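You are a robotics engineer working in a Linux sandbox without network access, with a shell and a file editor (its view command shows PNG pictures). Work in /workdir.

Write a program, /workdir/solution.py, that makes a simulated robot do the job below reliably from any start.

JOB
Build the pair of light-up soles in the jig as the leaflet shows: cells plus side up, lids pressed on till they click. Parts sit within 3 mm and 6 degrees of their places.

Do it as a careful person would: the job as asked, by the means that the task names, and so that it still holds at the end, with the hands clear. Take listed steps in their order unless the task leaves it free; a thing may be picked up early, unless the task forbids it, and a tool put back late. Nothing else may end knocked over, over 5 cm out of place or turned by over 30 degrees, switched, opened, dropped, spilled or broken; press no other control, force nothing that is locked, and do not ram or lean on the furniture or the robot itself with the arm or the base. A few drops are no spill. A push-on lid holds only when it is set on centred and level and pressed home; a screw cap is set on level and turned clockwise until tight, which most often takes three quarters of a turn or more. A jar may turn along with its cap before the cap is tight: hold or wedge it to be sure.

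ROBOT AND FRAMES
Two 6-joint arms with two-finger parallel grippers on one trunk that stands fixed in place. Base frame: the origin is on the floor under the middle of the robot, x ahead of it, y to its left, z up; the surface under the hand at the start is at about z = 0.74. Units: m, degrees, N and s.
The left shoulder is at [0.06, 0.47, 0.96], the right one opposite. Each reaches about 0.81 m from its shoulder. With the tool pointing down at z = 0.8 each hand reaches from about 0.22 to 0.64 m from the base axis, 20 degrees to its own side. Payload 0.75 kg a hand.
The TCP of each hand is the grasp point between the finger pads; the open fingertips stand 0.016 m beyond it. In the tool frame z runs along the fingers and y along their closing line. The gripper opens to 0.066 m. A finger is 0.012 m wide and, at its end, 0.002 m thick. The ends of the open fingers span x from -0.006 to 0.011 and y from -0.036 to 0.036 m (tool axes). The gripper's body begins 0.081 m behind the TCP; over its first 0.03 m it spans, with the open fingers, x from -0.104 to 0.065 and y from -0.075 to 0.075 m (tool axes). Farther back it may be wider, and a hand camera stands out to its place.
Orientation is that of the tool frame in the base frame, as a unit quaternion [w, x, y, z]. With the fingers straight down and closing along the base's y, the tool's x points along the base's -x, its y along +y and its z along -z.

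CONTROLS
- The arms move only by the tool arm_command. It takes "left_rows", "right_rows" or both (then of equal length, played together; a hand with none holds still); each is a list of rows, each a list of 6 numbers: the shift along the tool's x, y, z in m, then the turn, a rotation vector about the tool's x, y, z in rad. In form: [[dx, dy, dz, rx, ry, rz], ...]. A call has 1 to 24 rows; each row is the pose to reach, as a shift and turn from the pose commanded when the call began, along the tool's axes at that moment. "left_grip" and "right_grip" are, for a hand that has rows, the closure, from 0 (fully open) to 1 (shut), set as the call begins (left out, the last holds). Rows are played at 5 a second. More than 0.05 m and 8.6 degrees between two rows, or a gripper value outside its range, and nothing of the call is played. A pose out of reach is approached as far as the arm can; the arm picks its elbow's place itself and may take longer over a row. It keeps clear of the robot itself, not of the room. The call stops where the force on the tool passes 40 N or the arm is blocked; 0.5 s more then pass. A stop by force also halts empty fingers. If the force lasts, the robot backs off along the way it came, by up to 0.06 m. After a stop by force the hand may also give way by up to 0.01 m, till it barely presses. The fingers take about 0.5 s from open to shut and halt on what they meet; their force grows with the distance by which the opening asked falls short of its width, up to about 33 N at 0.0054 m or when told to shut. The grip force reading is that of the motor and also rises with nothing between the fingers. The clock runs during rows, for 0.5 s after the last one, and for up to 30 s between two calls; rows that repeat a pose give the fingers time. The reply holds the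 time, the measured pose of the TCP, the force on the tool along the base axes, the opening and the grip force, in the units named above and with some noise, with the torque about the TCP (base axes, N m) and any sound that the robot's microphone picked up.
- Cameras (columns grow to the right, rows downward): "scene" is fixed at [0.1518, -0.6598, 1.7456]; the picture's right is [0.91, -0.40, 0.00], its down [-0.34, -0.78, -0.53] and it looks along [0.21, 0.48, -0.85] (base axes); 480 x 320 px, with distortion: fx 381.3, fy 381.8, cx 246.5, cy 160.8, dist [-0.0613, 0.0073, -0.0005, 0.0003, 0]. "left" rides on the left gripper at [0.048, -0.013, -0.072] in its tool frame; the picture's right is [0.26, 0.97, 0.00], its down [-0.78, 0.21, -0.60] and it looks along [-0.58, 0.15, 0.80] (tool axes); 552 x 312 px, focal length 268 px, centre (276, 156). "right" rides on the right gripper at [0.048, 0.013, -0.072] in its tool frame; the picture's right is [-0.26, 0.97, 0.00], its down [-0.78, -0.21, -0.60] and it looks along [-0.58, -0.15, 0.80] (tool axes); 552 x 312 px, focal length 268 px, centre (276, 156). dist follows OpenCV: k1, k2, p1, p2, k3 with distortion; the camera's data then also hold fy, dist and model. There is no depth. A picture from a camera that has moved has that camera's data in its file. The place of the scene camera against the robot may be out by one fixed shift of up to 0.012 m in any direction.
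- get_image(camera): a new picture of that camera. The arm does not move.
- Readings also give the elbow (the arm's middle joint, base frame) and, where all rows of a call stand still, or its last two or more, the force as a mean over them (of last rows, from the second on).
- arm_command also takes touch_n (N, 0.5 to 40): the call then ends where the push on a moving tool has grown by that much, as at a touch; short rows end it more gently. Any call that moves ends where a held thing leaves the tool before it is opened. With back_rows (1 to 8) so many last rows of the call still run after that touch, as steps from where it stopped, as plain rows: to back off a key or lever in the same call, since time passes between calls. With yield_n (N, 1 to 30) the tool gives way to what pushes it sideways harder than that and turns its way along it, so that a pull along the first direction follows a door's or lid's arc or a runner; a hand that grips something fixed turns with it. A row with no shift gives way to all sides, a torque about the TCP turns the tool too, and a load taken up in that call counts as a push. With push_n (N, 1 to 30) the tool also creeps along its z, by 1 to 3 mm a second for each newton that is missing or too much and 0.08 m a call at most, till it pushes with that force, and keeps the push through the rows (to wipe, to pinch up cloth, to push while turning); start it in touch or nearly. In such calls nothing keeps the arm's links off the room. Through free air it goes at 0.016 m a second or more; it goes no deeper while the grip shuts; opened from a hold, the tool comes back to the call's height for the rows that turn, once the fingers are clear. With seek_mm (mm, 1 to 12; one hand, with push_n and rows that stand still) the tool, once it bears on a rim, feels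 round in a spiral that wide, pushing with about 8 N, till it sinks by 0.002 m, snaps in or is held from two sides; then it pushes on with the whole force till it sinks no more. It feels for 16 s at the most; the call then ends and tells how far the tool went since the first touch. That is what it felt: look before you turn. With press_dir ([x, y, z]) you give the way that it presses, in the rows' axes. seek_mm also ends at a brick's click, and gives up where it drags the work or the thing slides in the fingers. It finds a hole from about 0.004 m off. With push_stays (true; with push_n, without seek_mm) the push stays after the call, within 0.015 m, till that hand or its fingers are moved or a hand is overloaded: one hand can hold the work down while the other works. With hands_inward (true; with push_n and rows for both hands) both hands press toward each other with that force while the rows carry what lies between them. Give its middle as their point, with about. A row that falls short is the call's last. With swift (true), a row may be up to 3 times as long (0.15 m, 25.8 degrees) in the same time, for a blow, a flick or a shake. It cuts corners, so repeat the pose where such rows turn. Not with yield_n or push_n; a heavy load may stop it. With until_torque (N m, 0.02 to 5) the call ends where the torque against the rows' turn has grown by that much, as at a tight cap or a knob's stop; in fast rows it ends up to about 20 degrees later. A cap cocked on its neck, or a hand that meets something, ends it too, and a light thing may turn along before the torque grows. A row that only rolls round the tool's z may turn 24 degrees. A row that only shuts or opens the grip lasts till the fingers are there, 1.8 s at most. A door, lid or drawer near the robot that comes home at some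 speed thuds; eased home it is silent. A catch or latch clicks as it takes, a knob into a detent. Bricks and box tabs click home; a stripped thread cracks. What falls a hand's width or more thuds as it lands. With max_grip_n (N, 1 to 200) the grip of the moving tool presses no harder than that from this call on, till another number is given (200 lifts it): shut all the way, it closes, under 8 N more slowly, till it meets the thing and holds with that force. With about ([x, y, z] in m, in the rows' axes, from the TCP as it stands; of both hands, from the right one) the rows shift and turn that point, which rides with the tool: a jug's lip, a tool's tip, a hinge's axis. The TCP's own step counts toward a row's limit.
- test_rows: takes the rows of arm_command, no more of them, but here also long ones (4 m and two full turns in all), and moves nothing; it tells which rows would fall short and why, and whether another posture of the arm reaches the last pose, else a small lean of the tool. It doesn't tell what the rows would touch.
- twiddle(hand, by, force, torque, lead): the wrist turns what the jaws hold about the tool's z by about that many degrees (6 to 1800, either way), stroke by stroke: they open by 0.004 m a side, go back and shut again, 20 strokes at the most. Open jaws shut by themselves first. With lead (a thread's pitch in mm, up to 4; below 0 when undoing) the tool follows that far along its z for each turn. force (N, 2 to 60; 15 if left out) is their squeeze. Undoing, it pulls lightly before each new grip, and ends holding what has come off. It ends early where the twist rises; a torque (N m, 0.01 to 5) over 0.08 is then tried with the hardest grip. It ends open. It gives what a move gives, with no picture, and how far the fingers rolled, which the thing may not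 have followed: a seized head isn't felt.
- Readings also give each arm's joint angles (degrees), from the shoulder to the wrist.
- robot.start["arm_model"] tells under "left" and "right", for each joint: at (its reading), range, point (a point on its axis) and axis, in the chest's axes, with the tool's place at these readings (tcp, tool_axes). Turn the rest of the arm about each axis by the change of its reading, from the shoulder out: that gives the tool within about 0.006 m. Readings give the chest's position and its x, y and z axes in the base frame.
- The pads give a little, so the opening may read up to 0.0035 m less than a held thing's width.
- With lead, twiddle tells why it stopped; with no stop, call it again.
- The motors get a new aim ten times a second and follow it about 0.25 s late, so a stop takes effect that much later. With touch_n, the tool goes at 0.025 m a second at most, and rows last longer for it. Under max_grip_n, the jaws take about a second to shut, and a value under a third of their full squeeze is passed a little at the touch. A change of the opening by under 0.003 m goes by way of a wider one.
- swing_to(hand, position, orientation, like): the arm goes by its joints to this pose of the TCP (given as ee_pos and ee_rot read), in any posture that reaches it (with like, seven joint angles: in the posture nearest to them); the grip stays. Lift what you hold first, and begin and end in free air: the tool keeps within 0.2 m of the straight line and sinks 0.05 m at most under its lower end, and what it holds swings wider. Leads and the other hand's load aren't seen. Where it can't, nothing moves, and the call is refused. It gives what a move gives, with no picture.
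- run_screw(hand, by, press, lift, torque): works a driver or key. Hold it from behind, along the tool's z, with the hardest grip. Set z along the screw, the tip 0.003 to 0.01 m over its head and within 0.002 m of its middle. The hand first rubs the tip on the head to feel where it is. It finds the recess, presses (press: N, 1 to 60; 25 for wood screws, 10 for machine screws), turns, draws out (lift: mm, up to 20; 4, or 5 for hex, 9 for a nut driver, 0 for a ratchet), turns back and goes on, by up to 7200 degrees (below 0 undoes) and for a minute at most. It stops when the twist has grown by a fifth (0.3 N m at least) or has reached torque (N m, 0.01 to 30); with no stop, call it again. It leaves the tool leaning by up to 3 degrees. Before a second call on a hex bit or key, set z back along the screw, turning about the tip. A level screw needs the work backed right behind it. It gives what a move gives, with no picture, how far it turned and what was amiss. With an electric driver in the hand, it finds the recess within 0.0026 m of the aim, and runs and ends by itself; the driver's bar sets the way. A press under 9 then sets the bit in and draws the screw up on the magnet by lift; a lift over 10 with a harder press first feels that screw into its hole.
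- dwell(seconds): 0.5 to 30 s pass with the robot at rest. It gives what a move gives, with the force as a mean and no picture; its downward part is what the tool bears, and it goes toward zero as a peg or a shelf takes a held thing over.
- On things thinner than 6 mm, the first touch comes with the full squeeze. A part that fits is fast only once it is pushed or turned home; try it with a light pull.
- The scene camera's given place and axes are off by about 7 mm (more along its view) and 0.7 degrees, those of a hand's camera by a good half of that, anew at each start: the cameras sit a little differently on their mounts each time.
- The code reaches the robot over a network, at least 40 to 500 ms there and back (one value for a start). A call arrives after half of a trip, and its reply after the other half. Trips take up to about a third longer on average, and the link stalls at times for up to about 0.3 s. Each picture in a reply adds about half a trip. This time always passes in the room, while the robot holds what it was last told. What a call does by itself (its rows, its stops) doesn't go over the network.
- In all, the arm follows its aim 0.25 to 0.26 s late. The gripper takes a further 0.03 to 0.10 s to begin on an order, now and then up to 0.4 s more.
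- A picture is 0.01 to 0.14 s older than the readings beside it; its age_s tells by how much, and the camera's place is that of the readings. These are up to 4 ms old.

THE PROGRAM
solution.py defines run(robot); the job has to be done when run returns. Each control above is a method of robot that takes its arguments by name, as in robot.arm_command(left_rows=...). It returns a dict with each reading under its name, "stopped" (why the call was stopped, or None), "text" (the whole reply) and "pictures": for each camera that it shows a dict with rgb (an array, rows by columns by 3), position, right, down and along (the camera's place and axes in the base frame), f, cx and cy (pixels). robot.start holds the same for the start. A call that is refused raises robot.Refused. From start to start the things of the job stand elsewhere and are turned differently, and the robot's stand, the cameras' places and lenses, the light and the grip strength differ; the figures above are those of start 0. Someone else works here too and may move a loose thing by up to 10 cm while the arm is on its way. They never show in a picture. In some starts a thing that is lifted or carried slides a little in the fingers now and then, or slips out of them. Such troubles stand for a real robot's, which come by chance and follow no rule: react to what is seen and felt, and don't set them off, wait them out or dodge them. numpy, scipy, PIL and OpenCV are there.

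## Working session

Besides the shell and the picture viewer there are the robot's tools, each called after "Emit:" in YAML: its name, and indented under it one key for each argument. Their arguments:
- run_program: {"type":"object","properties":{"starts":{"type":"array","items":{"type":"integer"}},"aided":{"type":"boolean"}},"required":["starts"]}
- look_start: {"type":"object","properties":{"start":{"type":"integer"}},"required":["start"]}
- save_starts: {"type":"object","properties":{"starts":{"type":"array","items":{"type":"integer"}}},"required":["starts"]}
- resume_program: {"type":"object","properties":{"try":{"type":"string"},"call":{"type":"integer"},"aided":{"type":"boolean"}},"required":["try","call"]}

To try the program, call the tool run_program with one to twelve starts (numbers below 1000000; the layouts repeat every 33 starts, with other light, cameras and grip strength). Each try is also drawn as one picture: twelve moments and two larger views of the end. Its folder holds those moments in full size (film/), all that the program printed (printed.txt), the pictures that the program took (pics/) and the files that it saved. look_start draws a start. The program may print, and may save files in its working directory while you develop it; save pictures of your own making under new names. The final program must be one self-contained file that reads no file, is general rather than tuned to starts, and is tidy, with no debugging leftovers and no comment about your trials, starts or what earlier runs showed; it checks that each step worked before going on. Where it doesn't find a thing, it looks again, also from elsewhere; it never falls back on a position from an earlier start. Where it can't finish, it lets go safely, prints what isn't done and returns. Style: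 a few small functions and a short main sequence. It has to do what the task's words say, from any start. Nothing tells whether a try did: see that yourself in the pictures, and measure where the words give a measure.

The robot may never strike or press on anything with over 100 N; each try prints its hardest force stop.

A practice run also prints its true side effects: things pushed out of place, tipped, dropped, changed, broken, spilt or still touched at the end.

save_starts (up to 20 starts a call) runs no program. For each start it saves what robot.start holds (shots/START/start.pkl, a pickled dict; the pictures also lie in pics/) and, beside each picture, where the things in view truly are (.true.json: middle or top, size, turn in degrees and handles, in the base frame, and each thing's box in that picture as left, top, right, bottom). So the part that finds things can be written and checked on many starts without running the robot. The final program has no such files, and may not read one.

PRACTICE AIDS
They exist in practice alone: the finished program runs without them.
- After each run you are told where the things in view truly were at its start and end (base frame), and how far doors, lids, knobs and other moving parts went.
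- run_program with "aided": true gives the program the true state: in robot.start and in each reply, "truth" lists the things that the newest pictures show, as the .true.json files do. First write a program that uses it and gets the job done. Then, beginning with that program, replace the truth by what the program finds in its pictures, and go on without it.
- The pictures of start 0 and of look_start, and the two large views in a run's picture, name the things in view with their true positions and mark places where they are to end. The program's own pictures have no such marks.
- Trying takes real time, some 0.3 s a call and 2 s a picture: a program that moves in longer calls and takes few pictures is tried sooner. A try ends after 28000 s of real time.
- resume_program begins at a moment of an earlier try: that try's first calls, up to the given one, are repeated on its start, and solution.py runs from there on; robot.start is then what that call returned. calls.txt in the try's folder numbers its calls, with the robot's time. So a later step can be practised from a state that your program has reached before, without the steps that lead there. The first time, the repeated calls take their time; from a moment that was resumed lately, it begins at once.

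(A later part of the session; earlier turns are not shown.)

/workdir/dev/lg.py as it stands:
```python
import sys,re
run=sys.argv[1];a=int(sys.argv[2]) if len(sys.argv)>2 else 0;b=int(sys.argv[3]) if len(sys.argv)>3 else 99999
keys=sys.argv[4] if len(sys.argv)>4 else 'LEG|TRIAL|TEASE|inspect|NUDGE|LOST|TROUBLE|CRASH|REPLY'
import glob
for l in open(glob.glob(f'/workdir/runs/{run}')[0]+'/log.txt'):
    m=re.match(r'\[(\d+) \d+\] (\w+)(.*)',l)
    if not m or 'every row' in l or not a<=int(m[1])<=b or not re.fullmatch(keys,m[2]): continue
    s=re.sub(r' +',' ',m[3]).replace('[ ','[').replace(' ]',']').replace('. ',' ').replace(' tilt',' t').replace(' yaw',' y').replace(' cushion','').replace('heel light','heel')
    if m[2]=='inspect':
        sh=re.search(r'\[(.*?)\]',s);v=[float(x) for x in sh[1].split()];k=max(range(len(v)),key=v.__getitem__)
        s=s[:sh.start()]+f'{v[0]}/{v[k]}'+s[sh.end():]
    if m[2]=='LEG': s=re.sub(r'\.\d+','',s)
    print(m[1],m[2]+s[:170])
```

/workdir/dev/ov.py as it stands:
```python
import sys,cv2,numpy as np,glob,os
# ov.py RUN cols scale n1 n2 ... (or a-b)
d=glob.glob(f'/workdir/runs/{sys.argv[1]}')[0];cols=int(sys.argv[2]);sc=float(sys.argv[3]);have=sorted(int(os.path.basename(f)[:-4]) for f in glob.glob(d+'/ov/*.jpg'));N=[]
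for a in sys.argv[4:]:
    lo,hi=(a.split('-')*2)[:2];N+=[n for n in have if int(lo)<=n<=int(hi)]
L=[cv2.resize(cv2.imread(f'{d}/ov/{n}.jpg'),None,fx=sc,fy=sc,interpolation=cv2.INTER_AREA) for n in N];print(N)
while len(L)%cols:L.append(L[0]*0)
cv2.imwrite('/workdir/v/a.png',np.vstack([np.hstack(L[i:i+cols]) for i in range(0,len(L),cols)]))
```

```bash
cd /workdir && cat dev/src/c_world.py dev/src/d_plan.py
```

```text
# ---------------------------------------------------------------- what is known of the room and the arms

# An arm's errors: the joints' offsets, the tool's, and a part that holds only near one pose.
LOCAL_DOUBT = np.r_[0.4, 0.4, 0.4, rad([0.1, 0.1, 0.1])]
ARM_DOUBT = np.r_[rad([1, 0.5, 1.3, 2.2, 2.5, 2.6]), 0.6, 0.6, 1, rad([0.35, 0.35, 0.2]), LOCAL_DOUBT]
ARM_DRIFT = np.r_[rad([0.01, 0.01, 0.02, 0.03, 0.03, 0.03]), np.zeros(6)]
LYING = np.r_[40, 40, 0.15, 0.002, 0.002, 0.5]
TURNS = {"shank": (0, 180), "heel light": (0, 180)} | dict.fromkeys(ROUND, range(0, 360, 10))


class Thing:
    def __init__(self, kind, side):
        self.kind, self.side, self.T = kind, side, None
        self.slot, self.score, self.askew, self.tried = None, 0.0, False, []
        self.seat, self.local, self.fitted = None, None, False

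    @property
    def shape(self):
        return SHAPES[self.side][self.kind]

    @property
    def top(self):
        return (self.T @ pose(self.shape.height * Z))[:3, 3]

    @property
    def goal(self):
        return self.seat.T @ self.local

    @property
    def depth(self):
        """How far the part goes into its seat."""
        return self.seat.shape.height - self.local[2, 3]

    @property
    def foot(self):
        return IN_SEAT if self.seat or self.askew and not self.shape.dark else ON_MAT

    def proud(self, T):
        """How far the highest point of the part's foot is from home, with the part at T."""
        return carry(inv(self.goal) @ T, at_height(self.shape.rim, 0))[:, 2].max()

    def astray(self, T):
        """How far the part lies to the side of its place, with the part at T."""
        return norm((inv(self.goal) @ T)[:2, 3])

    def covers(self, T, margin=5):
        """Whether a place lies within the thing's outline."""
        return cv2.pointPolygonTest(np.float32(self.shape.rim), (inv(self.T) @ T)[:2, 3], True) > -margin

    def stack(self):
        return [self] + (self.seat.stack() if self.seat else [])

    def alike(self, T):
        """The poses in which the part looks the same as in T."""
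        return T @ spin(Z, rad(np.array(TURNS.get(self.kind, (0,)), float)))

    def nearest(self, T):
        return max(self.alike(T), key=lambda M: M[:3, 0] @ self.T[:3, 0])


class World:
    """A Kalman filter over the arms' reading errors and the things' poses."""

    def __init__(self):
        self.errors = np.zeros(36)
        self.P = np.diag(np.r_[ARM_DOUBT, ARM_DOUBT] ** 2)
        self.things, self.click, self.last = [], False, {1: np.zeros(6), -1: np.zeros(6)}

    @staticmethod
    def slots(side):
        return np.arange(18) + (0 if side > 0 else 18)

    def hand(self, side, q, errors=None):
        e = self.errors[self.slots(side)] if errors is None else errors
        return forward(side, q + e[..., :6]) @ pose(e[..., 6:9] + e[..., 12:15], e[..., 9:12] + e[..., 15:])

    def joints(self, side, T):
        e = self.errors[self.slots(side)]
        return inverse(side, T @ inv(untwist(e[6:12] + e[12:]))) - e[:6]

    def all(self, kind):
        return [t for t in self.things if t.kind == kind]

    def put(self, thing, T, doubt=LYING):
        """Enters a thing, or forgets all that was known of its place."""
        if thing.slot is None:
            thing.slot, self.P = len(self.P) + np.arange(6), np.pad(self.P, (0, 6))
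        if thing not in self.things:
            self.things.append(thing)
        thing.T = T
        self.P[thing.slot], self.P[:, thing.slot] = 0, 0
        self.P[thing.slot, thing.slot] = doubt ** 2

    def loosen(self, thing, by):
        self.P[thing.slot, thing.slot] += np.r_[by, by, 0, 0, 0, by / thing.shape.radius] ** 2

    def begin(self, view, arm, q):
        """Makes this the newest picture."""
        slots = self.slots(arm.side)
        kept = np.ones(len(self.P))
        kept[slots[12:]] = 0.8 * np.exp(-norm(q - self.last[arm.side]) / rad(15))
        self.errors *= kept[:36]
        self.P *= np.outer(kept, kept)
        self.P[slots, slots] += np.r_[ARM_DRIFT ** 2, (1 - kept[slots[12:]] ** 2) * LOCAL_DOUBT ** 2]
        hands = self.hand(arm.side, q, self.errors[slots] + 1e-4 * np.eye(19, 18))
        view.slopes = np.array([twist(inv(hands[-1]) @ T) for T in hands[:-1]]).T / 1e-4
        view.arm, view.q, self.last[arm.side] = arm, q, q
        self.locate(view)

    def locate(self, view):
        view.hand = self.hand(view.arm.side, view.q)
        view.camera = view.hand @ view.arm.mount

    def slopes(self, view, T, slot=None):
        """How the pose at which the camera sees a thing changes with the filter's state."""
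        H = np.zeros((6, len(self.P)))
        H[:, self.slots(view.arm.side)] = -adjoint(inv(T) @ view.hand) @ view.slopes
        if slot is not None:
            H[:, slot] = np.eye(6)
        return H

    def trial(self, view, shape, T, doubt, **options):
        """Fits a shape near the pose T without learning from it. Returns the pose, the share found and the count."""
        H = self.slopes(view, T)
        spread = H @ self.P @ H.T + np.diag(doubt ** 2)
        d, _, share, count = fit([(view, view.camera, view.fingers)], shape, T, spread, **options)
        return T @ untwist(d), share, count

    def hidden(self, view, thing, T):
        """What the fingers, their load, the things at least as high as this one and the rim of its seat hide."""
        seen, top = inv(view.camera), T[2, 3] + thing.shape.height
        bodies = [carry(seen @ t.T, t.shape.hull) for t in self.things * (not thing.askew)
                  if t not in thing.stack() and t is not view.arm.load and t.top[2] > top - 5 and t.kind != "jig"
                  and norm(t.top - T[:3, 3]) < t.shape.radius + thing.shape.radius + 30]
        if view.arm.load:
            bodies.append(carry(inv(view.arm.mount) @ view.arm.hold, view.arm.load.shape.hull))
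        hidden = view.fingers | view.mask(bodies, 3)
        if thing.seat and top < thing.seat.top[2] - 0.8:
            opening = at_height(grown(thing.shape.rim, GAP - 0.4), thing.depth)
            hidden |= ~view.mask([carry(seen @ thing.goal, opening)], 0)
        return hidden

    def observe(self, view, thing, start=None, enough=0.4, reaches=None):
        """Learns from a thing's edges in the newest picture. Tells whether it was seen where it could be."""
        H = self.slopes(view, thing.T, thing.slot)
        spread = H @ self.P @ H.T
        blur = view.f * np.sqrt(np.trace(spread[:3, :3])) / norm(thing.top - view.camera[:3, 3])
        reaches = reaches or np.geomspace(np.clip(3 * blur, 4, 15), 2, 4 + 2 * (blur > 2.5))
        start = thing.T if start is None else start
        d, after, share, count = fit([(view, view.camera, self.hidden(view, thing, start))], thing.shape, thing.T,
                                     spread, start, thing.foot, reaches)
        surprise = d @ np.linalg.solve(spread, d)
        view.notes = getattr(view, "notes", "") + f" {thing.kind}:{share:.2f}/{count}/{surprise:.0f}" * (count > 0)  #DEV
        if share < 0.55 or count < enough * min(100, len(thing.shape.rim)) or surprise > 40:
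            return False
        gain = self.P @ H.T @ inv(spread)
        change = gain @ d
        self.P -= gain @ (spread - after) @ gain.T
        self.P = (self.P + self.P.T) / 2
        self.errors += change[:36]
        for t in self.things:
            t.T = t.T @ untwist(change[t.slot])
        self.locate(view)
        return True

    def sightings(self, view, kind, z=TABLE, doubt=LYING):
        """The parts of a kind that lie at about this height in the picture, as (score, side, pose)."""
        taken = []
        for points, outward in list(blobs(view, kind, z)):
            options = []
            if any(abs(points.mean() - at) < 0.5 * SHAPES[1][kind].radius for at in taken):
                continue
            for side in (1, -1) if kind in HANDED + ("jig",) else (1,):
                shape = SHAPES[side][kind]
                count = 2 if kind in HANDED else 1
                options += [(m, side, p, yaw) for m, p, yaw in
                            alignments(shape.holes[0] if kind == "jig" else shape.rim, points, outward, count)]
            found = []
            for misfit, side, place, yaw in sorted(options, key=lambda o: o[0]):
                if misfit < min(o[0] for o in options) + 0.12:
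                    side = 1 if kind == "jig" else side
                    shape = SHAPES[side][kind]
                    T = pose((place.real, place.imag, z), yaw * (kind not in ROUND) * Z)
                    T, score, count = self.trial(view, shape, T, doubt, reaches=(8, 6, 4, 2.5, 2))
                    if score > 0.55 and count > 0.5 * len(shape.rim) and coloured(view, kind, shape, T) > 0.7:
                        if "cushion" in kind:
                            score += mark_match(view, inv(view.camera) @ T, shape, LETTERS[side])
                        found.append((score, side, T))
            if found:
                best = max(found, key=lambda f: f[0])
                taken += [best[2][:2, 3] @ [1, 1j]] * int(best[0] > 0.75)
                yield best

    def notice(self, view, kind, z=TABLE):
        """Enters the loose parts of a kind that the picture shows. Returns them."""
        seen = []
        for score, side, T in list(self.sightings(view, kind, z)):
            others = (self.all("cell rest") + self.all("heel light") + self.all("midsole")) * (kind in ("shank", "cell"))
            others += self.all("jig") * (kind != "jig")
            if any(t.covers(T) for t in others):
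                continue
            near = [t for t in self.all(kind) if not t.seat and t is not view.arm.load
                    and norm(t.T[:2, 3] - T[:2, 3]) < 20 + t.shape.radius]
            thing = min(near, key=lambda t: norm(t.T[:2, 3] - T[:2, 3])) if near else Thing(kind, side)
            if thing in seen:
                continue
            T = thing.nearest(T) if near else T
            if not (near and side == thing.side and self.observe(view, thing, T, reaches=(3, 2))):
                if score < (thing.score - 0.15 if near else 0.7):
                    continue
                thing.side, thing.score = side, score
                self.put(thing, level(T, z))
                self.observe(view, thing, T, reaches=(3, 2))
            thing.score = max(thing.score, score)
            seen.append(thing)
        return seen

# ---------------------------------------------------------------- room to move, grasps and routes

CELL = 2.5
GRID = np.stack(np.meshgrid(np.arange(0, 1000, CELL), np.arange(-850, 850, CELL), indexing="ij"), -1)
STAND_FRONT, STAND_TOP = 185, 835
DOWN = spin(Y, np.pi)
BODY = np.array([(x, y, z) for x in (-104, -50, 0, 65) for y in (-75, 0, 75) for z in (-81, -125)] +
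                [(x, y, z) for x in (30, 66) for y in (-35, 35) for z in (-62,)] +
                [(x, y, z) for x in (-50, 50) for y in (-50, 50) for z in (-200,)], float)
# Balls (x, y, z, radius) around the hand, which the robot keeps off the edge (x, z) of its own stand.
BULK = np.array([(3, 28, -80, 67), (3, -28, -80, 67), (0, 26, -19, 50), (0, -26, -19, 50), (-69, 0, -163, 89)], float)
STAND_EDGE = (150, 817)
FINGER_SKIN = np.array([(8, 0, 16), (-2, 0, 16), (8, 3, 15), (-2, 3, 15), (11, 8, 3), (-7, 8, 3), (14, 15, -12),
                        (-12, 15, -12), (24, 27, -36), (-20, 27, -36), (24, 4, -36), (-20, 4, -36)], float)
# How far below a part's top the fingertips go.
DEPTHS = {"outsole": 7.5, "midsole": 6.5, "toe cushion": 5, "ball cushion": 5, "shank": 3.5, "heel light": 6,
          "cell": 4.2, "lid": 3.8}
# By how many degrees a part is tipped to go in, and the directions of the corners that may go first.
LEADS = {"outsole": (6, [270, 85]), "midsole": (6, [270, 85]), "ball cushion": (10, [60, 140, 240, 320]),
         "toe cushion": (10, [90, 220, 340]), "heel light": (8, [45, 135, 225, 315]), "lid": (12, range(0, 360, 15))}
Grasp = namedtuple("Grasp", "T width opening cost")
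Leg = namedtuple("Leg", "side grasp target last")


def chords(kind, side):
    """Lines along which the fingers can close on a part: (cost, middle, span), with points as complex numbers."""
    shape = SHAPES[side][kind]
    edge = np.isin(shape.group, (0, 2) if "sole" in kind else (0,))
    points, outward = shape.points[edge, :2] @ [1, 1j], shape.normals[edge, :2] @ [1, 1j]
    i, j = np.triu_indices(len(points), 1)
    span, middle = points[i] - points[j], (points[i] + points[j]) / 2
    slant = np.maximum(abs(np.angle(outward[i] / span)), abs(np.angle(-outward[j] / span)))
    wall = abs(span) < 13
    outer = (shape.group[edge][i] == 0) & (shape.group[edge][j] == 0)
    cost = (slant / rad(14)) ** 2 + (abs(middle) / 0.8 / shape.radius) ** 2 + 0.8 * wall + (abs(span) - 61).clip(0) / 3
    cost += 2 * (kind == "heel light") * (abs(span) > 40) + 4 * (slant > rad(7)) * ("sole" not in kind)
    square = (slant < rad(13 if "sole" in kind else 20)) & (wall | outer) & (abs(span) < OPEN - 3)
    found, apart = [], 0.1 if kind in ROUND else 0.24
    for k in sorted(np.flatnonzero(square), key=cost.__getitem__):
        if all(abs(middle[k] - m) > 22 or abs(np.sin(np.angle(span[k] / s))) > apart for _, m, s in found):
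            found.append((cost[k], middle[k], span[k]))
    return found


def hands_at(point, angles):
    """Poses with the fingertips at a point, closing along these angles and leaning about that line, and the leans' costs."""
    angle, flip, lean = (a.ravel() for a in np.meshgrid(angles, (0, 180), np.arange(-48, 49, 6)))
    turns = spin(Z, angle + rad(flip - 90)) @ spin(Y, rad(lean)) @ DOWN
    a, b = np.moveaxis(carry(turns, FINGER_EDGE[1:3] * [1, 0, 1]), 1, 0)
    touch = a + np.clip(0.5 + (lean[:, None] - 6) / 50, 0.15, 0.85) * (b - a)
    touch[:, 2] = np.minimum(a[:, 2], b[:, 2])
    return pose(point - touch) @ turns, ((lean - 6) / 22) ** 2


@cache
def grasps(kind, side):
    """All the ways to hold a part, in its frame, as one Grasp of arrays."""
    found = []
    for cost, middle, span in chords(kind, side):
        width = abs(span)
        shallow = kind == "midsole" and width < 13
        z = SHAPES[side][kind].height - (4.6 if shallow else DEPTHS[kind])
        found += [(T, width, min(OPEN, width + 14), cost + 1.5 * shallow + lean * (1 + 2 * shallow))
                  for T, lean in zip(*hands_at(np.array([middle.real, middle.imag, z]), [np.angle(span)]))]
    return Grasp(*map(np.array, zip(*found)))


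def leads(thing):
    return [np.array([np.cos(a) * thing.side, np.sin(a), 0]) for a in rad(LEADS[thing.kind][1])]


def tipped(thing, way):
    """A part's pose against home, with the corner that lies this way in its place and the rest tipped up."""
    rim = at_height(thing.shape.rim * (0.8 if thing.kind == "lid" else 1), 0)
    corner = rim[np.argmax(rim @ way)]
    return pose(corner) @ spin(np.cross(Z, way), rad(LEADS[thing.kind][0])) @ pose(-corner)


def skin(width):
    half = FINGER_SKIN + np.multiply.outer(width, Y / 2)[..., None, :]
    return np.concatenate([half, half * [1, -1, 1]], -2)


def lookup(grid, points):
    at = np.clip(np.round((points[..., :2] - GRID[0, 0]) / CELL), 0, np.array(grid.shape) - 1).astype(int)
    return grid[at[..., 0], at[..., 1]]


def area(T, *curves):
    mask = np.zeros(GRID.shape[:2], np.uint8)
    for curve in curves:
        at = (carry(T, curve)[:, :2] - GRID[0, 0]) / CELL
        cv2.fillPoly(mask, [np.int32(at[:, ::-1].round())], 1)
    return mask > 0


def footprint(thing, margin=0.0):
    return area(thing.T, *(at_height(grown(thing.shape.rim, margin), z) for z in (0, thing.shape.height)))


def disc(radius):
    return cv2.getStructuringElement(cv2.MORPH_ELLIPSE, (2 * int(radius / CELL) + 1,) * 2)


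class Room:
    """Heights of what the hand must stay above, and where the mat is free."""

    def __init__(self, world):
        self.world = world
        self.mat = np.zeros(GRID.shape[:2], bool)
        self.fixed = np.where(GRID[..., 0] > 610, 1010.0, TABLE + 40)

    def note(self, view):
        points = carry(inv(view.camera), at_height(GRID.reshape(-1, 2), TABLE))
        self.mat |= (view.shows(view.pixels(points), ~view.mat) & (points[:, 2] > 50)).reshape(self.mat.shape)

    def settle(self, jig):
        """Whatever is neither mat nor a part, beside or behind the jig, counts as tall."""
        for thing in self.world.things:
            self.mat |= footprint(thing, 20)
        self.mat = cv2.morphologyEx(np.uint8(self.mat), cv2.MORPH_CLOSE, disc(25)) > 0
        beyond = GRID[..., 0] - jig.T[0, 3]
        depth = cv2.distanceTransform(np.uint8(~self.mat & (beyond > 130)), cv2.DIST_L2, 3) * CELL
        self.fixed = TABLE + np.where(depth > 0, np.minimum(70 + 1.8 * depth, 275), 0)

    def heights(self, skip=None):
        """Two maps: a close one for the fingers and a wide one for the rest of the hand."""
        close = np.where(GRID[..., 0] < STAND_FRONT, STAND_TOP, self.fixed).astype(np.float32)
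        for thing in self.world.things:
            if thing is not skip:
                close = np.where(footprint(thing, 1), np.maximum(close, np.float32(thing.top[2])), close)
        for rest in self.world.all("cell rest"):
            post = area(rest.T, at_height(circle(10), 0))
            close[post] = close[post].clip(TABLE + REST_HEIGHT)
        return close, cv2.dilate(close, disc(8))

    def free_spots(self, thing, room=14):
        """Poses in which a part can be put down with room around it: on the mat, or resting level on the work."""
        ground = np.where(self.mat & (self.fixed <= TABLE) & (GRID[..., 0] > STAND_FRONT), TABLE, 2000).astype(np.float32)
        for t in sorted(self.world.things, key=lambda t: t.top[2]):
            if t.kind == "jig" or t.seat and "sole" in t.kind:
                ground[footprint(t)] = t.top[2]
                ground[area(t.T, *(at_height(grown(hole, -1.5), 0) for hole in t.shape.holes))] -= 5
            elif t is not thing:
                ground[footprint(t)] = 2000
        x, y, yaw = np.mgrid[220:700:20, -440:441:25, 0:360:360 if thing.kind in ROUND else 20].reshape(3, -1)
        spots = pose(np.c_[x, y, 0 * x], np.outer(rad(yaw), Z))
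        inner = at_height(np.r_[thing.shape.rim[::4], thing.shape.rim[::6] / 2], 0)
        z = lookup(cv2.dilate(ground, disc(room)), carry(spots, inner)).max(1)
        spots, z = spots[z < 2000], z[z < 2000]
        borne = lookup(ground, carry(spots, at_height(thing.shape.rim, 0))) > z[:, None] - 1
        reach = thing.shape.rim @ circle(8)[::2].T
        firm = np.all([(borne & (r > 0.3 * r.max())).any(1) for r in reach.T], axis=0)
        return raised(spots, z)[firm if "sole" in thing.kind else borne.all(1)]


def clearance(heights, T, points):
    points = carry(T, points)
    return (points[..., 2] - lookup(heights, points)).min(-1)


def strain(world, side, heights, T, width, sink=1.5):
    """How awkward hand poses are, with the way down to them; infinite where they can't be taken.

    The fingers may lie up to `sink` too low, for a part that drops the last of its way.
    """
    margin = np.minimum(joint_margin(world.joints(side, T)), joint_margin(world.joints(side, raised(T, 45))))
    cost, reached = np.full(margin.shape, np.inf), margin > 0
    T, width, margin = T[reached], np.broadcast_to(width, margin.shape)[reached], margin[reached]
    low, body = -clearance(heights[0], T, skin(width)), clearance(heights[1], T, BODY)
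    stand = (norm((carry(T, BULK[:, :3])[..., ::2] - STAND_EDGE).clip(0), axis=-1) - BULK[:, 3]).min(-1)
    cramped = 0.8 * np.exp(-margin / rad(8)) + 4 * np.exp(-margin / rad(1.7))
    tight = low.clip(0) / 8 + (7 - body).clip(0) / 2 + ((16 - stand).clip(0) / 10) ** 2
    cost[reached] = np.where((body > 0) & (low < sink), cramped + tight, np.inf)
    return cost


def doubts(thing, side, T):
    """What grasps cost more for being like those that have come to nothing."""
    return sum(np.exp(-2 * norm((T - leg.grasp.T)[..., :3, :3], axis=(-2, -1))) for leg in thing.tried if leg.side == side)


def route(room, thing, goal):
    """The first leg of the cheapest way to get a part to its goal: straight there, or with a stop on the mat.

    A part that lies askew always stops on the mat.
    """
    world, heights, options = room.world, room.heights(thing), grasps(thing.kind, thing.side)
    goals, count = thing.alike(goal), len(options.cost)

    def costs_at(poses, widths, sink):
        return np.hstack([options.cost + doubts(thing, side, options.T)
                          + strain(world, side, heights, poses[:, None] @ options.T, widths, sink) for side in (1, -1)])

    def leg(k, spot=None):
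        target = goals[ends[:, k].argmin()] if spot is None else spot
        return Leg(1 if k < count else -1, Grasp(*(field[k % count] for field in options)), target, spot is None)

    def at_spots(costs, spots, breadth):
        best = np.array([k for half in (0, count) for k in half + np.argsort(costs[half:half + count])[:breadth]])
        table = np.full((len(best), len(spots)), np.inf)
        for row, cost, (side, grasp, _, _) in zip(table, costs[best], map(leg, best)):
            near = (norm(spots[:, :3, 3] - shoulder(side), axis=1) < 830) & (cost < np.inf)
            row[near] = cost + 0.5 * strain(world, side, heights, spots[near] @ grasp.T, grasp.opening)
        return table.min(0), best[table.argmin(0)]

    sink = DEPTHS[thing.kind] + 8 * (thing.kind in ("cell", "heel light"))
    starts = costs_at(thing.T[None], options.opening, 1.5 + thing.askew * DEPTHS[thing.kind] / 3)[0]
    ends = costs_at(goals, options.width + 4, sink)
    if "cushion" in thing.kind:
        tips = goal @ np.array([tipped(thing, way) for way in leads(thing)])
        ends = np.minimum(ends, 3 + costs_at(tips, options.width + 4, sink).min(0))
    direct = 0.3 * starts + ends.min(0) + 1000 * thing.askew
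    cheapest, first_leg = direct.min(), leg(direct.argmin())
    route.legs = [first_leg]  #DEV
    for enough, space, breadth in ((2.5, 14, 12), (7, 8, 70)):
        spots = room.free_spots(thing, space) if cheapest > enough else []
        if len(spots):
            (first, givers), (second, takers) = (at_spots(c, spots, breadth) for c in (0.4 * starts, 1.3 * ends.min(0)))
            costs = 2.6 - space / 10 + first + second + 0.5 * (spots[:, 2, 3] > TABLE + 1)
            costs += norm(spots[:, :2, 3] - goal[:2, 3], axis=1) / 2000
            costs += 3 * (norm(spots[:, :2, 3] - thing.T[:2, 3], axis=1) < 10)
            if costs.min() < cheapest:
                cheapest, first_leg = costs.min(), leg(givers[costs.argmin()], spots[costs.argmin()])
                route.legs = [first_leg, leg(takers[costs.argmin()])]  #DEV
    route.why = cheapest, starts.min(), ends.min()  #DEV
    if cheapest == np.inf:
        raise Trouble(f"the {thing.kind} is out of reach")
    return first_leg


def somersault(room, cell):
    """The leg that takes a cell with the hand leaning one way and stands it on its edge with the hand leaning the other."""
    heights, spots, found = room.heights(cell), room.free_spots(cell, 40), []
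    spots = spots[spots[:, 2, 3] < TABLE + 1][::5] @ spin(Z, yaw_of(cell.T))
    for grasp in (Grasp(*fields) for fields in zip(*grasps("cell", 1)) if abs(fields[0][2, 0]) > 0.55):
        upright = raised(spots @ spin(grasp.T[:3, 1], -rad(84) * np.sign(grasp.T[2, 0])), cell.shape.radius - 1.5)
        for side in (1, -1):
            cost = grasp.cost + doubts(cell, side, grasp.T)
            cost += strain(room.world, side, heights, (cell.T @ grasp.T)[None], grasp.opening)[0]
            if cost < np.inf:
                costs = cost + strain(room.world, side, heights, upright @ grasp.T, grasp.opening)
                found.append((costs.min(), Leg(side, grasp, upright[costs.argmin()], False)))
    cost, leg = min(found, key=lambda f: f[0], default=(np.inf, None))
    if cost == np.inf:
        raise Trouble("the cell can't be turned plus side up")
    return leg
```

```bash
cd /workdir && cat dev/src/e_arm.py; cat dev/exp3.py
```

```text
# ---------------------------------------------------------------- moving an arm

# A joint comes to rest this far past its command under the arm's weight, and this far short of it by friction.
SAG, SAG_PER_MM = rad([0, 0.5, -0.15, -0.1, 0.1, 0.1]), rad([0, 0.2, -0.1, 0, 0.05, 0]) / 150
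FRICTION = rad([0.05, 0.9, 0.45, 0.45, 0.5, 0.25])
CRUISE = TABLE + 70
SLIP = np.r_[0.3, 0.2, 0.3, rad([0.8, 1.5, 0.5])]
log = note = print; mischief = flipper = lambda *a: False  #DEV


def between(q0, q1, step):
    """Even steps of the joints, none of which takes the hand farther than a row may."""
    T = forward(1, np.linspace(q0, q1, 13))
    moves = np.array([twist(inv(a) @ b) for a, b in zip(T, T[1:])])
    count = 12 * max(norm(moves[:, :3], axis=1).max() / step, norm(moves[:, 3:], axis=1).max() / 0.13)
    return list(np.linspace(q0, q1, int(count) + 2)[1:])


def cut_short(reply):
    return reply["stopped"] or "short" in reply["text"]


class Arm:
    def __init__(self, robot, room, side):
        self.robot, self.room, self.world, self.side = robot, room, room.world, side
        self.name = "left" if side > 0 else "right"
        self.mount, self.load, self.hold, self.grasped = given_mount(side), None, None, None
        self.read(robot.start)
        self.aim, self.bias = self.q, np.zeros(6)
        self.home = pose((320, 470 * side, 930)) @ DOWN

    def read(self, reply):
        self.q = inverse(self.side, tool_pose(reply, self.name))
        self.width = 1000 * reply[self.name + "_gripper_width"]

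    @property
    def T(self):
        return self.world.hand(self.side, self.q)

    def hear(self, reply):
        for line in reply["text"].splitlines():
            if line.startswith("heard") and any(sound in line for sound in ("snap", "click", "pop")):
                self.world.click = "pop" not in line
        return reply

    def lead(self, start, goal):
        """What to add to the joints' command so that they come to rest at the goal."""
        reach = norm((forward(self.side, goal)[:3, 3] - shoulder(self.side))[:2])
        return FRICTION * np.tanh((goal - start) / rad(0.3)) - SAG - SAG_PER_MM * max(reach - 450, -100) + self.bias

    def rows(self, path):
        moves = inv(forward(self.side, self.aim)) @ forward(self.side, np.array(path))
        return np.array([twist(T) for T in moves]) * np.r_[[0.001] * 3, 1, 1, 1]

    def meets_itself(self, T):
        """Whether the robot's own body bars the way to a pose nearby."""
        return "body" in self.robot.test_rows(**{self.name + "_rows": self.rows([self.joints(T)]).tolist()})["text"]

    def play(self, stops, width=None, **options):
        """Sends the joints through these stops, the fingers going to `width` first. Returns the last reply."""
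        stops = list(np.clip(stops, *ENDS))
        path = [q for a, b in zip([self.aim] + stops, stops) for q in between(a, b, 32 if self.load else 46)]
        if width is not None:
            options[self.name + "_grip"] = float(1 - np.clip(width / OPEN, 0, 1))
        while path:
            rows = self.rows(path[:24])
            count = np.argmax(np.r_[norm(rows[:, 3:], axis=1), 9] > 1.6)
            options[self.name + "_rows"] = rows[:count].tolist()
            reply = self.hear(self.robot.arm_command(**options))
            self.read(reply)
            self.aim, path = path[count - 1], path[count:]
            if cut_short(reply):
                self.aim = self.q
                if self.load and "left the tool" in reply["text"]:
                    raise Lost
                break
        return reply

    def grip(self, width, force=200):
        """Moves the fingers, with the joints' command eased so that the hand neither creeps on nor presses."""
        for _ in range(2):
            eased = (self.aim + self.q + self.lead(self.q, self.q)) / 2
            if not self.play([eased] * 3, width, max_grip_n=force)["stopped"]:
                break

    def empty(self):
        self.read(self.hear(self.robot.dwell(seconds=0.5)))
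        return self.width < 1.2

    def within_reach(self, T):
        """The pose, leant outward about the fingertips as far as the shoulder and the elbow need it."""
        tips = carry(T, 16 * Z[None])[0]
        axis = np.cross(tips - shoulder(self.side), Z)
        poses = pose(tips) @ spin(axis / norm(axis), rad(np.arange(0, 15, 0.5))) @ pose(-tips) @ T
        q = self.world.joints(self.side, poses)
        return poses[np.argmax(np.minimum(HIGH[1] - q[:, 1], q[:, 2] - LOW[2] + rad(3)).clip(max=0))]

    def joints(self, T):
        """The joints for a pose near the present one."""
        return self.q + (self.world.joints(self.side, self.within_reach(T)) - self.q + np.pi) % (2 * np.pi) - np.pi

    def glide(self, T, free=True):
        """Goes down to a pose at a steady pace.

        In free air a small miss is the joints' lag, and a large one means that the robot has cut a command short.
        """
        goal, length = self.joints(T), norm((T - self.T)[:3, 3])
        if length > 90:
            raise Lost
        stops = np.linspace(self.q, goal, int(length / 5) + 2)[1:] + self.lead(self.q, goal)
        change = goal - self.q  #DEV
        reply = self.play(list(stops) + [stops[-1]] * 2)
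        note('glide', self.side, free, goal, change, self.aim, self.q, self.load and self.load.kind)  #DEV
        miss, free = (self.T - self.world.hand(self.side, goal))[:3, 3], free and not cut_short(reply)
        if free and norm(miss) > 11:
            log('RESYNC', miss)  #DEV
            self.aim = inverse(self.side, pose(miss) @ forward(self.side, self.aim))
        elif free:
            self.bias = np.clip(self.bias + (0.5 if length > 20 else 0.2) * (goal - self.q), -rad(1.2), rad(1.2))

    def trace(self, poses, rows):
        """Goes through poses in so many rows each."""
        stops = [self.q] + [self.joints(T) for T in poses]
        return self.play([q + self.lead(a, b) for a, b, n in zip(stops, stops[1:], rows)
                          for q in np.linspace(a, b, n + 1)[1:]])

    def rise(self, height):
        """Goes straight up, the first bit slowly."""
        goals = [self.joints(T) for T in raised(self.T, np.minimum([2, 6, 14, 30, height, height], height))]
        self.play(goals + self.lead(self.q, goals[-1]))

    def lowest(self):
        """Points of the fingers and their load, in the hand's frame."""
        return np.vstack([skin(self.width)] + ([carry(self.hold, self.load.shape.hull)] if self.load else []))

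    def travel(self, T, width=None):
        """Goes to a pose in free air, over everything that is known."""
        heights, points = self.room.heights(self.load)[1], self.lowest()
        climb = CRUISE - 10 - carry(self.T, points)[:, 2].min()
        if climb > 8:
            self.rise(climb + 10)
        ends = np.array([self.T, T := self.within_reach(T)])
        above = [list(self.world.joints(self.side, raised(ends, height))) for height in (40, 90)]
        inward = [self.world.joints(self.side, pose((x - 1) * (ends[:, :3, 3] - shoulder(self.side)) * [1, 1, 0] + 60 * Z) @ ends)
                  for x in (0.85, 0.6)]
        goal, home = self.world.joints(self.side, np.array([T, self.home]))

        def room_along(stops):
            path = np.array([q for a, b in zip([self.q] + stops, stops) for q in between(a, b, 25)])
            hands = self.world.hand(self.side, path)
            room = np.minimum(clearance(heights, hands, points), clearance(heights, hands, BODY))
            return min(room[:-1].min(initial=22), 22) - 100 * (joint_margin(path).min() < -0.02)

        ways = [[]] + above + [list(way) for way in inward] + [[above[0][0], home, above[0][1]]]
        stops = max((way + [goal] for way in ways), key=room_along)
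        stops[-1] = goal + self.lead(([self.q] + stops)[-2], goal)
        self.play(stops + stops[-1:], width)

    def picture(self):
        """A picture taken with the hand at rest, and the joints then."""
        for _ in range(4):
            before, picture = self.T, self.hear(self.robot.get_image(camera=self.name))["pictures"][self.name]
            self.q = inverse(self.side, picture_pose(picture) @ inv(given_mount(self.side)))
            if norm((self.T - before)[:3, 3]) > 0.7: log('moving', norm((self.T - before)[:3, 3]))  #DEV
            if norm((self.T - before)[:3, 3]) < 1.5:
                break
        return picture, self.q

    def view(self, picture, q):
        view = View(picture, self.mount, self.width)
        self.world.begin(view, self, q)
        return view

    def look(self):
        view = self.view(*self.picture())
        if self.load and not self.follow(view):
            raise Lost
        return view

    def follow(self, view):
        """Finds how the load sits in the fingers now. A slip is believed only if it fits clearly better."""
        about, fits = adjoint(inv(self.grasped) @ pose(13 * Z)), []
        for scale, doubt, reaches in ((1, 0, (4, 2.5, 2)), (5, 0.12, (7, 4, 2.5, 2)), (12, 0.18, (16, 11, 7, 4, 2.5, 2))):
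            spread = about @ np.diag((scale * SLIP) ** 2) @ about.T
            d, _, share, _ = fit([(view, self.mount, view.fingers)], self.load.shape, self.grasped, spread, None, IN_AIR, reaches)
            fits.append((share - doubt, scale, d))
        share, scale, d = max(fits, key=lambda f: f[0])
        log('follow', scale, np.array([100 * f[0] for f in fits]), deg(inv(about) @ d))  #DEV
        note('follow', self.load.kind, self.load.side, self.mount, self.width, self.grasped, view.hand, truth_of(self.load))  #DEV
        if share < 0.4:
            return False
        self.hold = self.grasped @ untwist(d)
        if scale > 1:
            self.grasped = self.hold
        return True

    def viewpoint(self, point, distance, slant=0.0, others=()):
        """The handiest pose that shows a point at about this slant, from another side than the other views do.

        Returns it with its cost.
        """
        heading = np.arctan2(*(point - shoulder(self.side))[1::-1])
        aside, lean, roll, farther = np.mgrid[-30:31:30, -24:49:12, 0:360:30, 0:3].reshape(4, -1)
        turns = spin(Z, heading + rad(aside)) @ spin(Y, -rad(lean)) @ DOWN @ spin(Z, rad(roll))
        aimed = pose(carry(self.mount, np.outer(distance * 1.25 ** farther, (0, -0.15, 1))))
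        T = pose(point) @ turns @ inv(aimed)

        def slants(cameras):
            rays = point - cameras[..., :3, 3]
            return rays[..., :2] / norm(rays, axis=-1, keepdims=True)

        costs = strain(self.world, self.side, self.room.heights(), T, OPEN, -35) + 2 * farther
        costs += (3 + 20 * slant) * (norm(slants(T @ self.mount), axis=1) - slant) ** 2
        costs += 0.25 * norm(self.world.joints(self.side, T) - self.q, axis=1)
        for view in others:
            costs += 3 * np.exp(-(norm(slants(T @ self.mount) - slants(view.camera), axis=1) / 0.6) ** 2)
        return T[costs.argmin()], costs.min()
from devlib import *
import traceback
START=int(os.getcwd().split('start')[-1]) if 'start' in os.getcwd() else 0
rng=np.random.default_rng(START)
def bad_release(job,arm,thing):
    if getattr(thing,'teased',0): return False
    thing.teased=1;a=rng.uniform(0,6.3);r=rng.uniform(1.8,3.5)
    G=pose((r*np.cos(a),r*np.sin(a),0))@thing.goal
    arm.travel(raised(G,thing.depth+50)@inv(arm.hold))
    for h in(22,0):
        job.look(arm);arm.glide(raised(G,thing.depth+h)@inv(arm.hold),free=h>0)
    job.look(arm);log('TEASE',thing.kind,deg(twist(inv(thing.goal)@arm.T@arm.hold)))
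    job.let_go(arm,thing.goal,ASKEW);return True
DONE=[]
def flip_once(thing):
    if thing.side in DONE: return False
    DONE.append(thing.side);return True
def main(robot,tease=(),job=None,flip=()):
    if START in flip: sol.flipper=flip_once
    if START in tease: sol.mischief=bad_release
    if job is None: job=Job(R(robot));job.survey();save(job,'survey')
    for kind in ORDER:
        for side in (1,-1):
            if job.fitted(kind,side): continue
            try: job.install(kind,side)
            except Trouble as e: log('TROUBLE',kind,side,e,show=True);job.clear()
            except Exception: log('CRASH',traceback.format_exc()[-700:],show=True);job.clear()
            finally: flush()
            save(job,f'{kind}{side}'.replace(' ',''))
    job.clear()
```

```bash
cd /workdir && python3 dev/lg.py 024_start34 560 1000 'LEG|LOST|TRIAL|width|miss|inspect|PLUS|TURN|NUDGE|press|RESYNC|BARRED|REPLY|TROUBLE|SAVED' | cut -c1-230 | head -70
```

```text
563 TRIAL cell no proud 13.1 depth 7.5 lift 12.6 [-0.6 -1.5 13 -0.3 -0 -0.2] <379 177 z34-37 y-2 t0> unlevelled
570 TRIAL cell OK proud 12.9 depth 7.5 lift 12.6 [-0 -1.3 12.8 -0.1 0.2 -0.1] <379 178 z34-37 y-2 t0> unlevelled
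581 inspect cell 5.2/5.9 [-2.2 0.5 3.5 8 -2.4 -0.5] proud 4.95 <377 175 z21-24 y3 t0>
581 LOST cell <377 175 z21-24 y3 t0>
590 inspect cell 7.5/8.1 [0.6 0.6 5.7 -1.2 1.6 0.] proud None <377 175 z21-24 y3 t0>
595 PLUS 0.6606083 <610 -288 z16-19 y-85 t0>
595 LEG cell 1 -1 False 19 6 [320 -15 740.] cost 3
605 miss [-0.4 -2.1 2.2] -2.25
608 miss [0.6 -1.2 1.1] -1.03
610 width 18.60 19.78 <610 -287 z16-19 y-85 t0>
621 PLUS 0.6625228 <320 -12 z0-3 y-85 t0>
621 LEG cell 1 1 True 19 -0 [379 176 761] cost 1
631 miss [-0.8 -0.2 -1.1] 1.05
633 width 18.70 19.78 <320 -12 z0-3 y-85 t0>
642 TRIAL cell no proud 7.9 depth 7.5 lift 7.5 [2.1 1.5 6.9 -1.2 5.9 0.3] <378 177 z29-32 y145 t1> unlevelled
649 TRIAL cell no proud 7.2 depth 7.5 lift 6.6 [2.9 0.1 6.2 -1.5 5.6 -0.1] <377 175 z21-24 y3 t0> unlevelled
656 TRIAL cell no proud 7.9 depth 7.5 lift 6.7 [-3.1 -0.3 7.8 0.1 -0.5 -0.4] <377 175 z21-24 y3 t0> unlevelled
663 TRIAL cell OK proud 7.4 depth 7.5 lift 6.9 [1 1.5 7.2 0.2 0.8 -0.5] <379 178 z29-33 y144 t3> unlevelled
672 inspect cell 9.7/9.7 [2 1.1 3 -0.4 -0.8 0.] proud 3.19 <377 176 z21-24 y2 t0>
674 PLUS 0.9787421 <377 176 z21-24 y2 t0>
674 SAVED cell1
722 inspect cell 3.2/3.2 [6.1 2.6 -1.9 -1.7 -2.8 0.] proud None <377 176 z21-24 y2 t0>
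769 inspect cell 2.8/2.8 [4.5 2 -4.4 1.1 2.3 -0.] proud None <377 176 z21-24 y2 t0>
775 TROUBLE cell -1 no cell is to be found
778 SAVED cell-1
778 LEG lid 1 1 True 25 6 [379 176 765] cost 0
784 miss [0.2 -2.6 -0.2] 0.21
786 width 24.10 25.30 <267 480 z0-10 y-72 t1>
795 TRIAL lid OK proud 1.5 depth 3.5 lift 0.0 [0.4 -0.9 1.3 -0.4 -0.6 -0.1] <379 176 z26-37 y-24 t2> 
806 inspect lid 8.0/8.0 [0.2 0.4 2.2 -0.3 -0.4 0.] proud 2.28 <378 177 z27-37 y-29 t0>
813 press 5 [-0.2 -1.2 -0.3 -0.2 -0 -0.3] [-2.2, 2.1, 15.0]
814 press 10 [0.3 -1.5 -0.4 -0.4 -0.1 -0.3] [-5.4, 3.6, 25.2]
815 press 15 [0.6 -1.9 -0.3 -0.5 -0 -0.3] [-9.0, 6.8, 34.1]
825 inspect lid 8.2/8.2 [-0.3 -0 2.2 0.2 -1.1 0.] proud 2.46 <378 176 z27-37 y-29 t0>
831 NUDGE lid [-1 -0 -0.] 0.24 6.58 3
840 inspect lid 8.5/8.5 [0.3 -0.3 1.9 0 -0.1 -0.] proud 1.92 <379 177 z27-37 y-21 t0>
846 press 5 [0.6 -0.9 0.5 -0.4 -0 0.] [-0.5, 2.5, 15.4]
847 press 10 [1 -1.3 0.2 -0.5 -0 0.2] [-7.0, 6.6, 26.4]
848 press 15 [1.3 -1.5 0.1 -0.5 -0 0.3] [-10.4, 10.2, 32.2]
858 inspect lid 8.2/8.2 [0 -0 2.2 -1 0.1 0.] proud 2.42 <378 177 z27-37 y-21 t0>
865 NUDGE lid [1 0.2 0.] 0.15 6.58 9
873 inspect lid 8.7/8.7 [-1.4 3.3 2 0.4 -0.5 -0.] proud 2.14 <375 177 z27-37 y-27 t0>
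873 LEG lid 1 1 False 25 6 [440 285 740.] cost 1
881 miss [-0.1 1.3 -0.] 0.05
883 width 23.90 25.30 <375 178 z27-38 y-25 t2>
892 LEG lid 1 1 True 25 6 [378 175 765] cost 0
898 miss [-0.6 1.2 -1.5] 1.46
901 miss [-0.1 -0.4 -0.3] 0.32
903 width 24.20 25.29 <439 286 z0-11 y-74 t2>
912 TRIAL lid no proud 2.8 depth 3.5 lift 0.0 [1.9 -4.6 2.6 -0.7 -0.7 -0.2] <378 173 z28-39 y-67 t3> 
920 TRIAL lid OK proud 1.6 depth 3.5 lift 0.0 [-0 -1.2 1.4 -0.7 -0.4 0.4] <375 176 z27-38 y-67 t2> 
929 inspect lid 8.4/8.4 [0 0.2 2.1 -1.2 -0.5 -0.] proud 2.41 <375 177 z27-37 y-65 t0>
935 press 5 [-0.7 -0.4 -0.1 -0.2 -0.2 -0.2] [-4.6, 3.4, 12.9]
936 press 10 [-0.3 -1.5 -0.4 -0.4 -0.4 -0.2] [-5.4, 4.3, 21.7]
937 REPLY stopped in row 3 (left hand): the force on the tool passed its limit at 40 N (the readings are from after the stop); the commanded pose is now the measured one []
937 press 15 [0 -2.8 0.2 -0.6 -0.7 -0.2] [-0.2, 0.6, 0.0]
945 inspect lid 8.5/8.5 [0.6 -0.2 2.1 -1.1 -0.4 0.] proud 2.36 <375 177 z27-37 y-52 t0>
952 NUDGE lid [1 -0.3 0.] 0.35 6.58 3
960 inspect lid 8.4/8.4 [-0.2 0.7 2 -0.4 -0.3 0.] proud 2.14 <375 177 z27-37 y-54 t0>
968 press 5 [-0.4 -0.7 -0.1 -0.5 -0.3 0.] [-3.1, 2.7, 9.6]
969 press 10 [0.3 -1.8 -0.2 -0.5 -0.5 0.1] [-7.3, 7.4, 28.5]
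978 inspect lid 8.5/8.5 [0.8 -0.6 2.1 -0.4 -0.7 -0.] proud 2.31 <375 176 z27-37 y-52 t0>
985 NUDGE lid [0.8 -0.6 0.] 0.75 6.58 9
993 inspect lid 8.4/8.4 [0.2 0.8 2 -0.1 -0.4 0.] proud 2.09 <375 178 z27-37 y-28 t0>
993 SAVED lid1
993 TROUBLE lid -1 the cell must go in first
996 SAVED lid-1
```

```bash
cd /workdir && python3 dev/lg.py 024_start34 566 592 'pic|inspect|LOST' | cut -c1-200; python3 dev/lg.py 024_start46 325 440 'LEG|LOST|TRIAL|width|miss|inspect|follow|NUDGE|hook|RESYNC|BARRED|REPLY|TROUBLE|SAVED' | cut -c1-200 | head -50;  python3 dev/lg.py 024_start55 268 335 'LEG|LOST|TRIAL|width|miss|inspect|follow|NUDGE|hook|RESYNC|BARRED|REPLY|TROUBLE|SAVED' | cut -c1-200 | head -50
```

```text
566 pic 566 jig:0.97/54/0 heel:0.84/92/1 midsole:0.99/58/0 midsole:0.98/58/0
568 pic 568 jig:0.93/41/0 heel:0.82/76/2 midsole:0.92/37/1 midsole:0.81/56/3
570 pic 570 jig:0.87/38/0 heel:0.87/63/1 midsole:0.99/17/0 midsole:0.62/56/3
574 pic 574 jig:0.95/78/0 heel:0.24/104/1 midsole:0.99/50/0 heel:0.82/127/1 midsole:0.29/93/2
577 pic 577 jig:0.90/67/0 heel:0.50/105/1 midsole:0.98/50/0 midsole:0.20/127/1
581 inspect cell 5.2/5.9 [-2.2 0.5 3.5 8 -2.4 -0.5] proud 4.95 <377 175 z21-24 y3 t0>
581 LOST cell <377 175 z21-24 y3 t0>
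581 pic 581 jig:0.95/52/1 heel:0.41/89/0 midsole:0.95/19/0 heel:0.75/41/2 midsole:0.08/69/0
583 pic 583 jig:0.96/116/0 heel:0.44/117/0 midsole:0.96/86/1 heel:0.81/111/1 midsole:0.26/101/0
585 pic 585 jig:0.96/55/0 heel:0.21/127/2 midsole:0.97/61/0 midsole:0.19/73/0
588 pic 588 jig:0.82/65/0 heel:0.49/131/1 midsole:0.98/49/0 midsole:0.22/126/2
590 inspect cell 7.5/8.1 [0.6 0.6 5.7 -1.2 1.6 0.] proud None <377 175 z21-24 y3 t0>
590 pic 590 jig:0.87/65/0 heel:0.22/120/0 midsole:0.24/67/5
325 follow 1 [80.8 75 68.7] [0.1 -0 -0.1 -0.1 -1.1 -0.2]
326 REPLY stopped in row 8 (right hand): the held thing left the tool; the commanded pose is now the measured one []
326 LOST ball <437 -36 z4-68 y-118 t102>
344 inspect ball 0.0/3.4 [-4 0.2 7.3 11.5 -14.1 -2.7] proud None <440 -36 z4-68 y-113 t92>
361 inspect ball 0.0/0.0 [1.4 3.2 2.3 2 -0.2 2.4] proud None <514 29 z24-33 y-90 t0>
370 inspect ball 4.4/4.4 [-0.4 -0.8 -0.7 -4.9 -3.7 -5.2] proud None <440 -36 z4-68 y-113 t92>
437 TROUBLE ball -1 no ball is to be found
440 SAVED ballcushion-1
440 LEG toe 1 -1 False 29 6 [340 -40 740.] cost 3
268 inspect midsole 9.4/9.4 [-0.7 1.2 0.4 0 -0.3 -0.4] proud 0.57 <486 123 z12-30 y-90 t0>
268 SAVED midsole-1
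268 LEG ball 1 1 True 52 -0 [523 220 764] cost 0
274 miss [-1 -0.5 -1.2] 1.25
276 width 50.80 52.01 <298 189 z0-9 y-51 t0>
278 follow 1 [86.7 76.1 70.3] [-0 0.1 -0 -0 -0.7 0.1]
280 follow 1 [90.8 78.4 72.1] [0 0 0.1 0.1 -0.3 0.1]
282 follow 1 [90.8 79.1 72.9] [0.1 0 0.1 -0.1 -0.7 0.]
283 hook [-0.8 0.6 0.] [5.1 -1.6 7.2 -6.1 -8.2 -0.1]
285 follow 1 [88.5 77.5 71.2] [0.1 0.1 0.1 -0.3 -1.4 0.2]
285 TRIAL ball OK proud 1.8 depth 5.9 lift 0.6 [-0.4 0.5 1.5 0.7 -0.2 -0.2] <516 229 z25-35 y-90 t1> 
296 inspect ball 8.3/8.3 [0 0 -0.4 -0.1 -0.2 -0.8] proud -0.27 <516 228 z24-33 y-91 t0>
296 SAVED ballcushion1
296 LEG ball -1 1 False 53 -36 [340 110 740.] cost 6
303 miss [-2.9 0.7 -0.6] 2.18
306 miss [1.6 0.9 -0.1] -0.91
308 width 0.00 53.04 <699 129 z0-9 y21 t0>
309 LOST ball <699 129 z0-9 y21 t0>
325 inspect ball 7.4/7.4 [-0.1 -0.2 -0.1 -0.3 -0.1 0.] proud None <699 129 z0-9 y21 t0>
325 TROUBLE ball -1 the ball is out of reach
328 SAVED ballcushion-1
328 LEG toe 1 -1 False 29 6 [280 35 740.] cost 1
335 miss [-1.1 0.7 0.9] -0.99
```

```bash
cd /workdir && python3 dev/ov.py 024_start34 3 1.0 570 574 577 581 583 588
```

```text
[570, 574, 577, 581, 583, 588]
```

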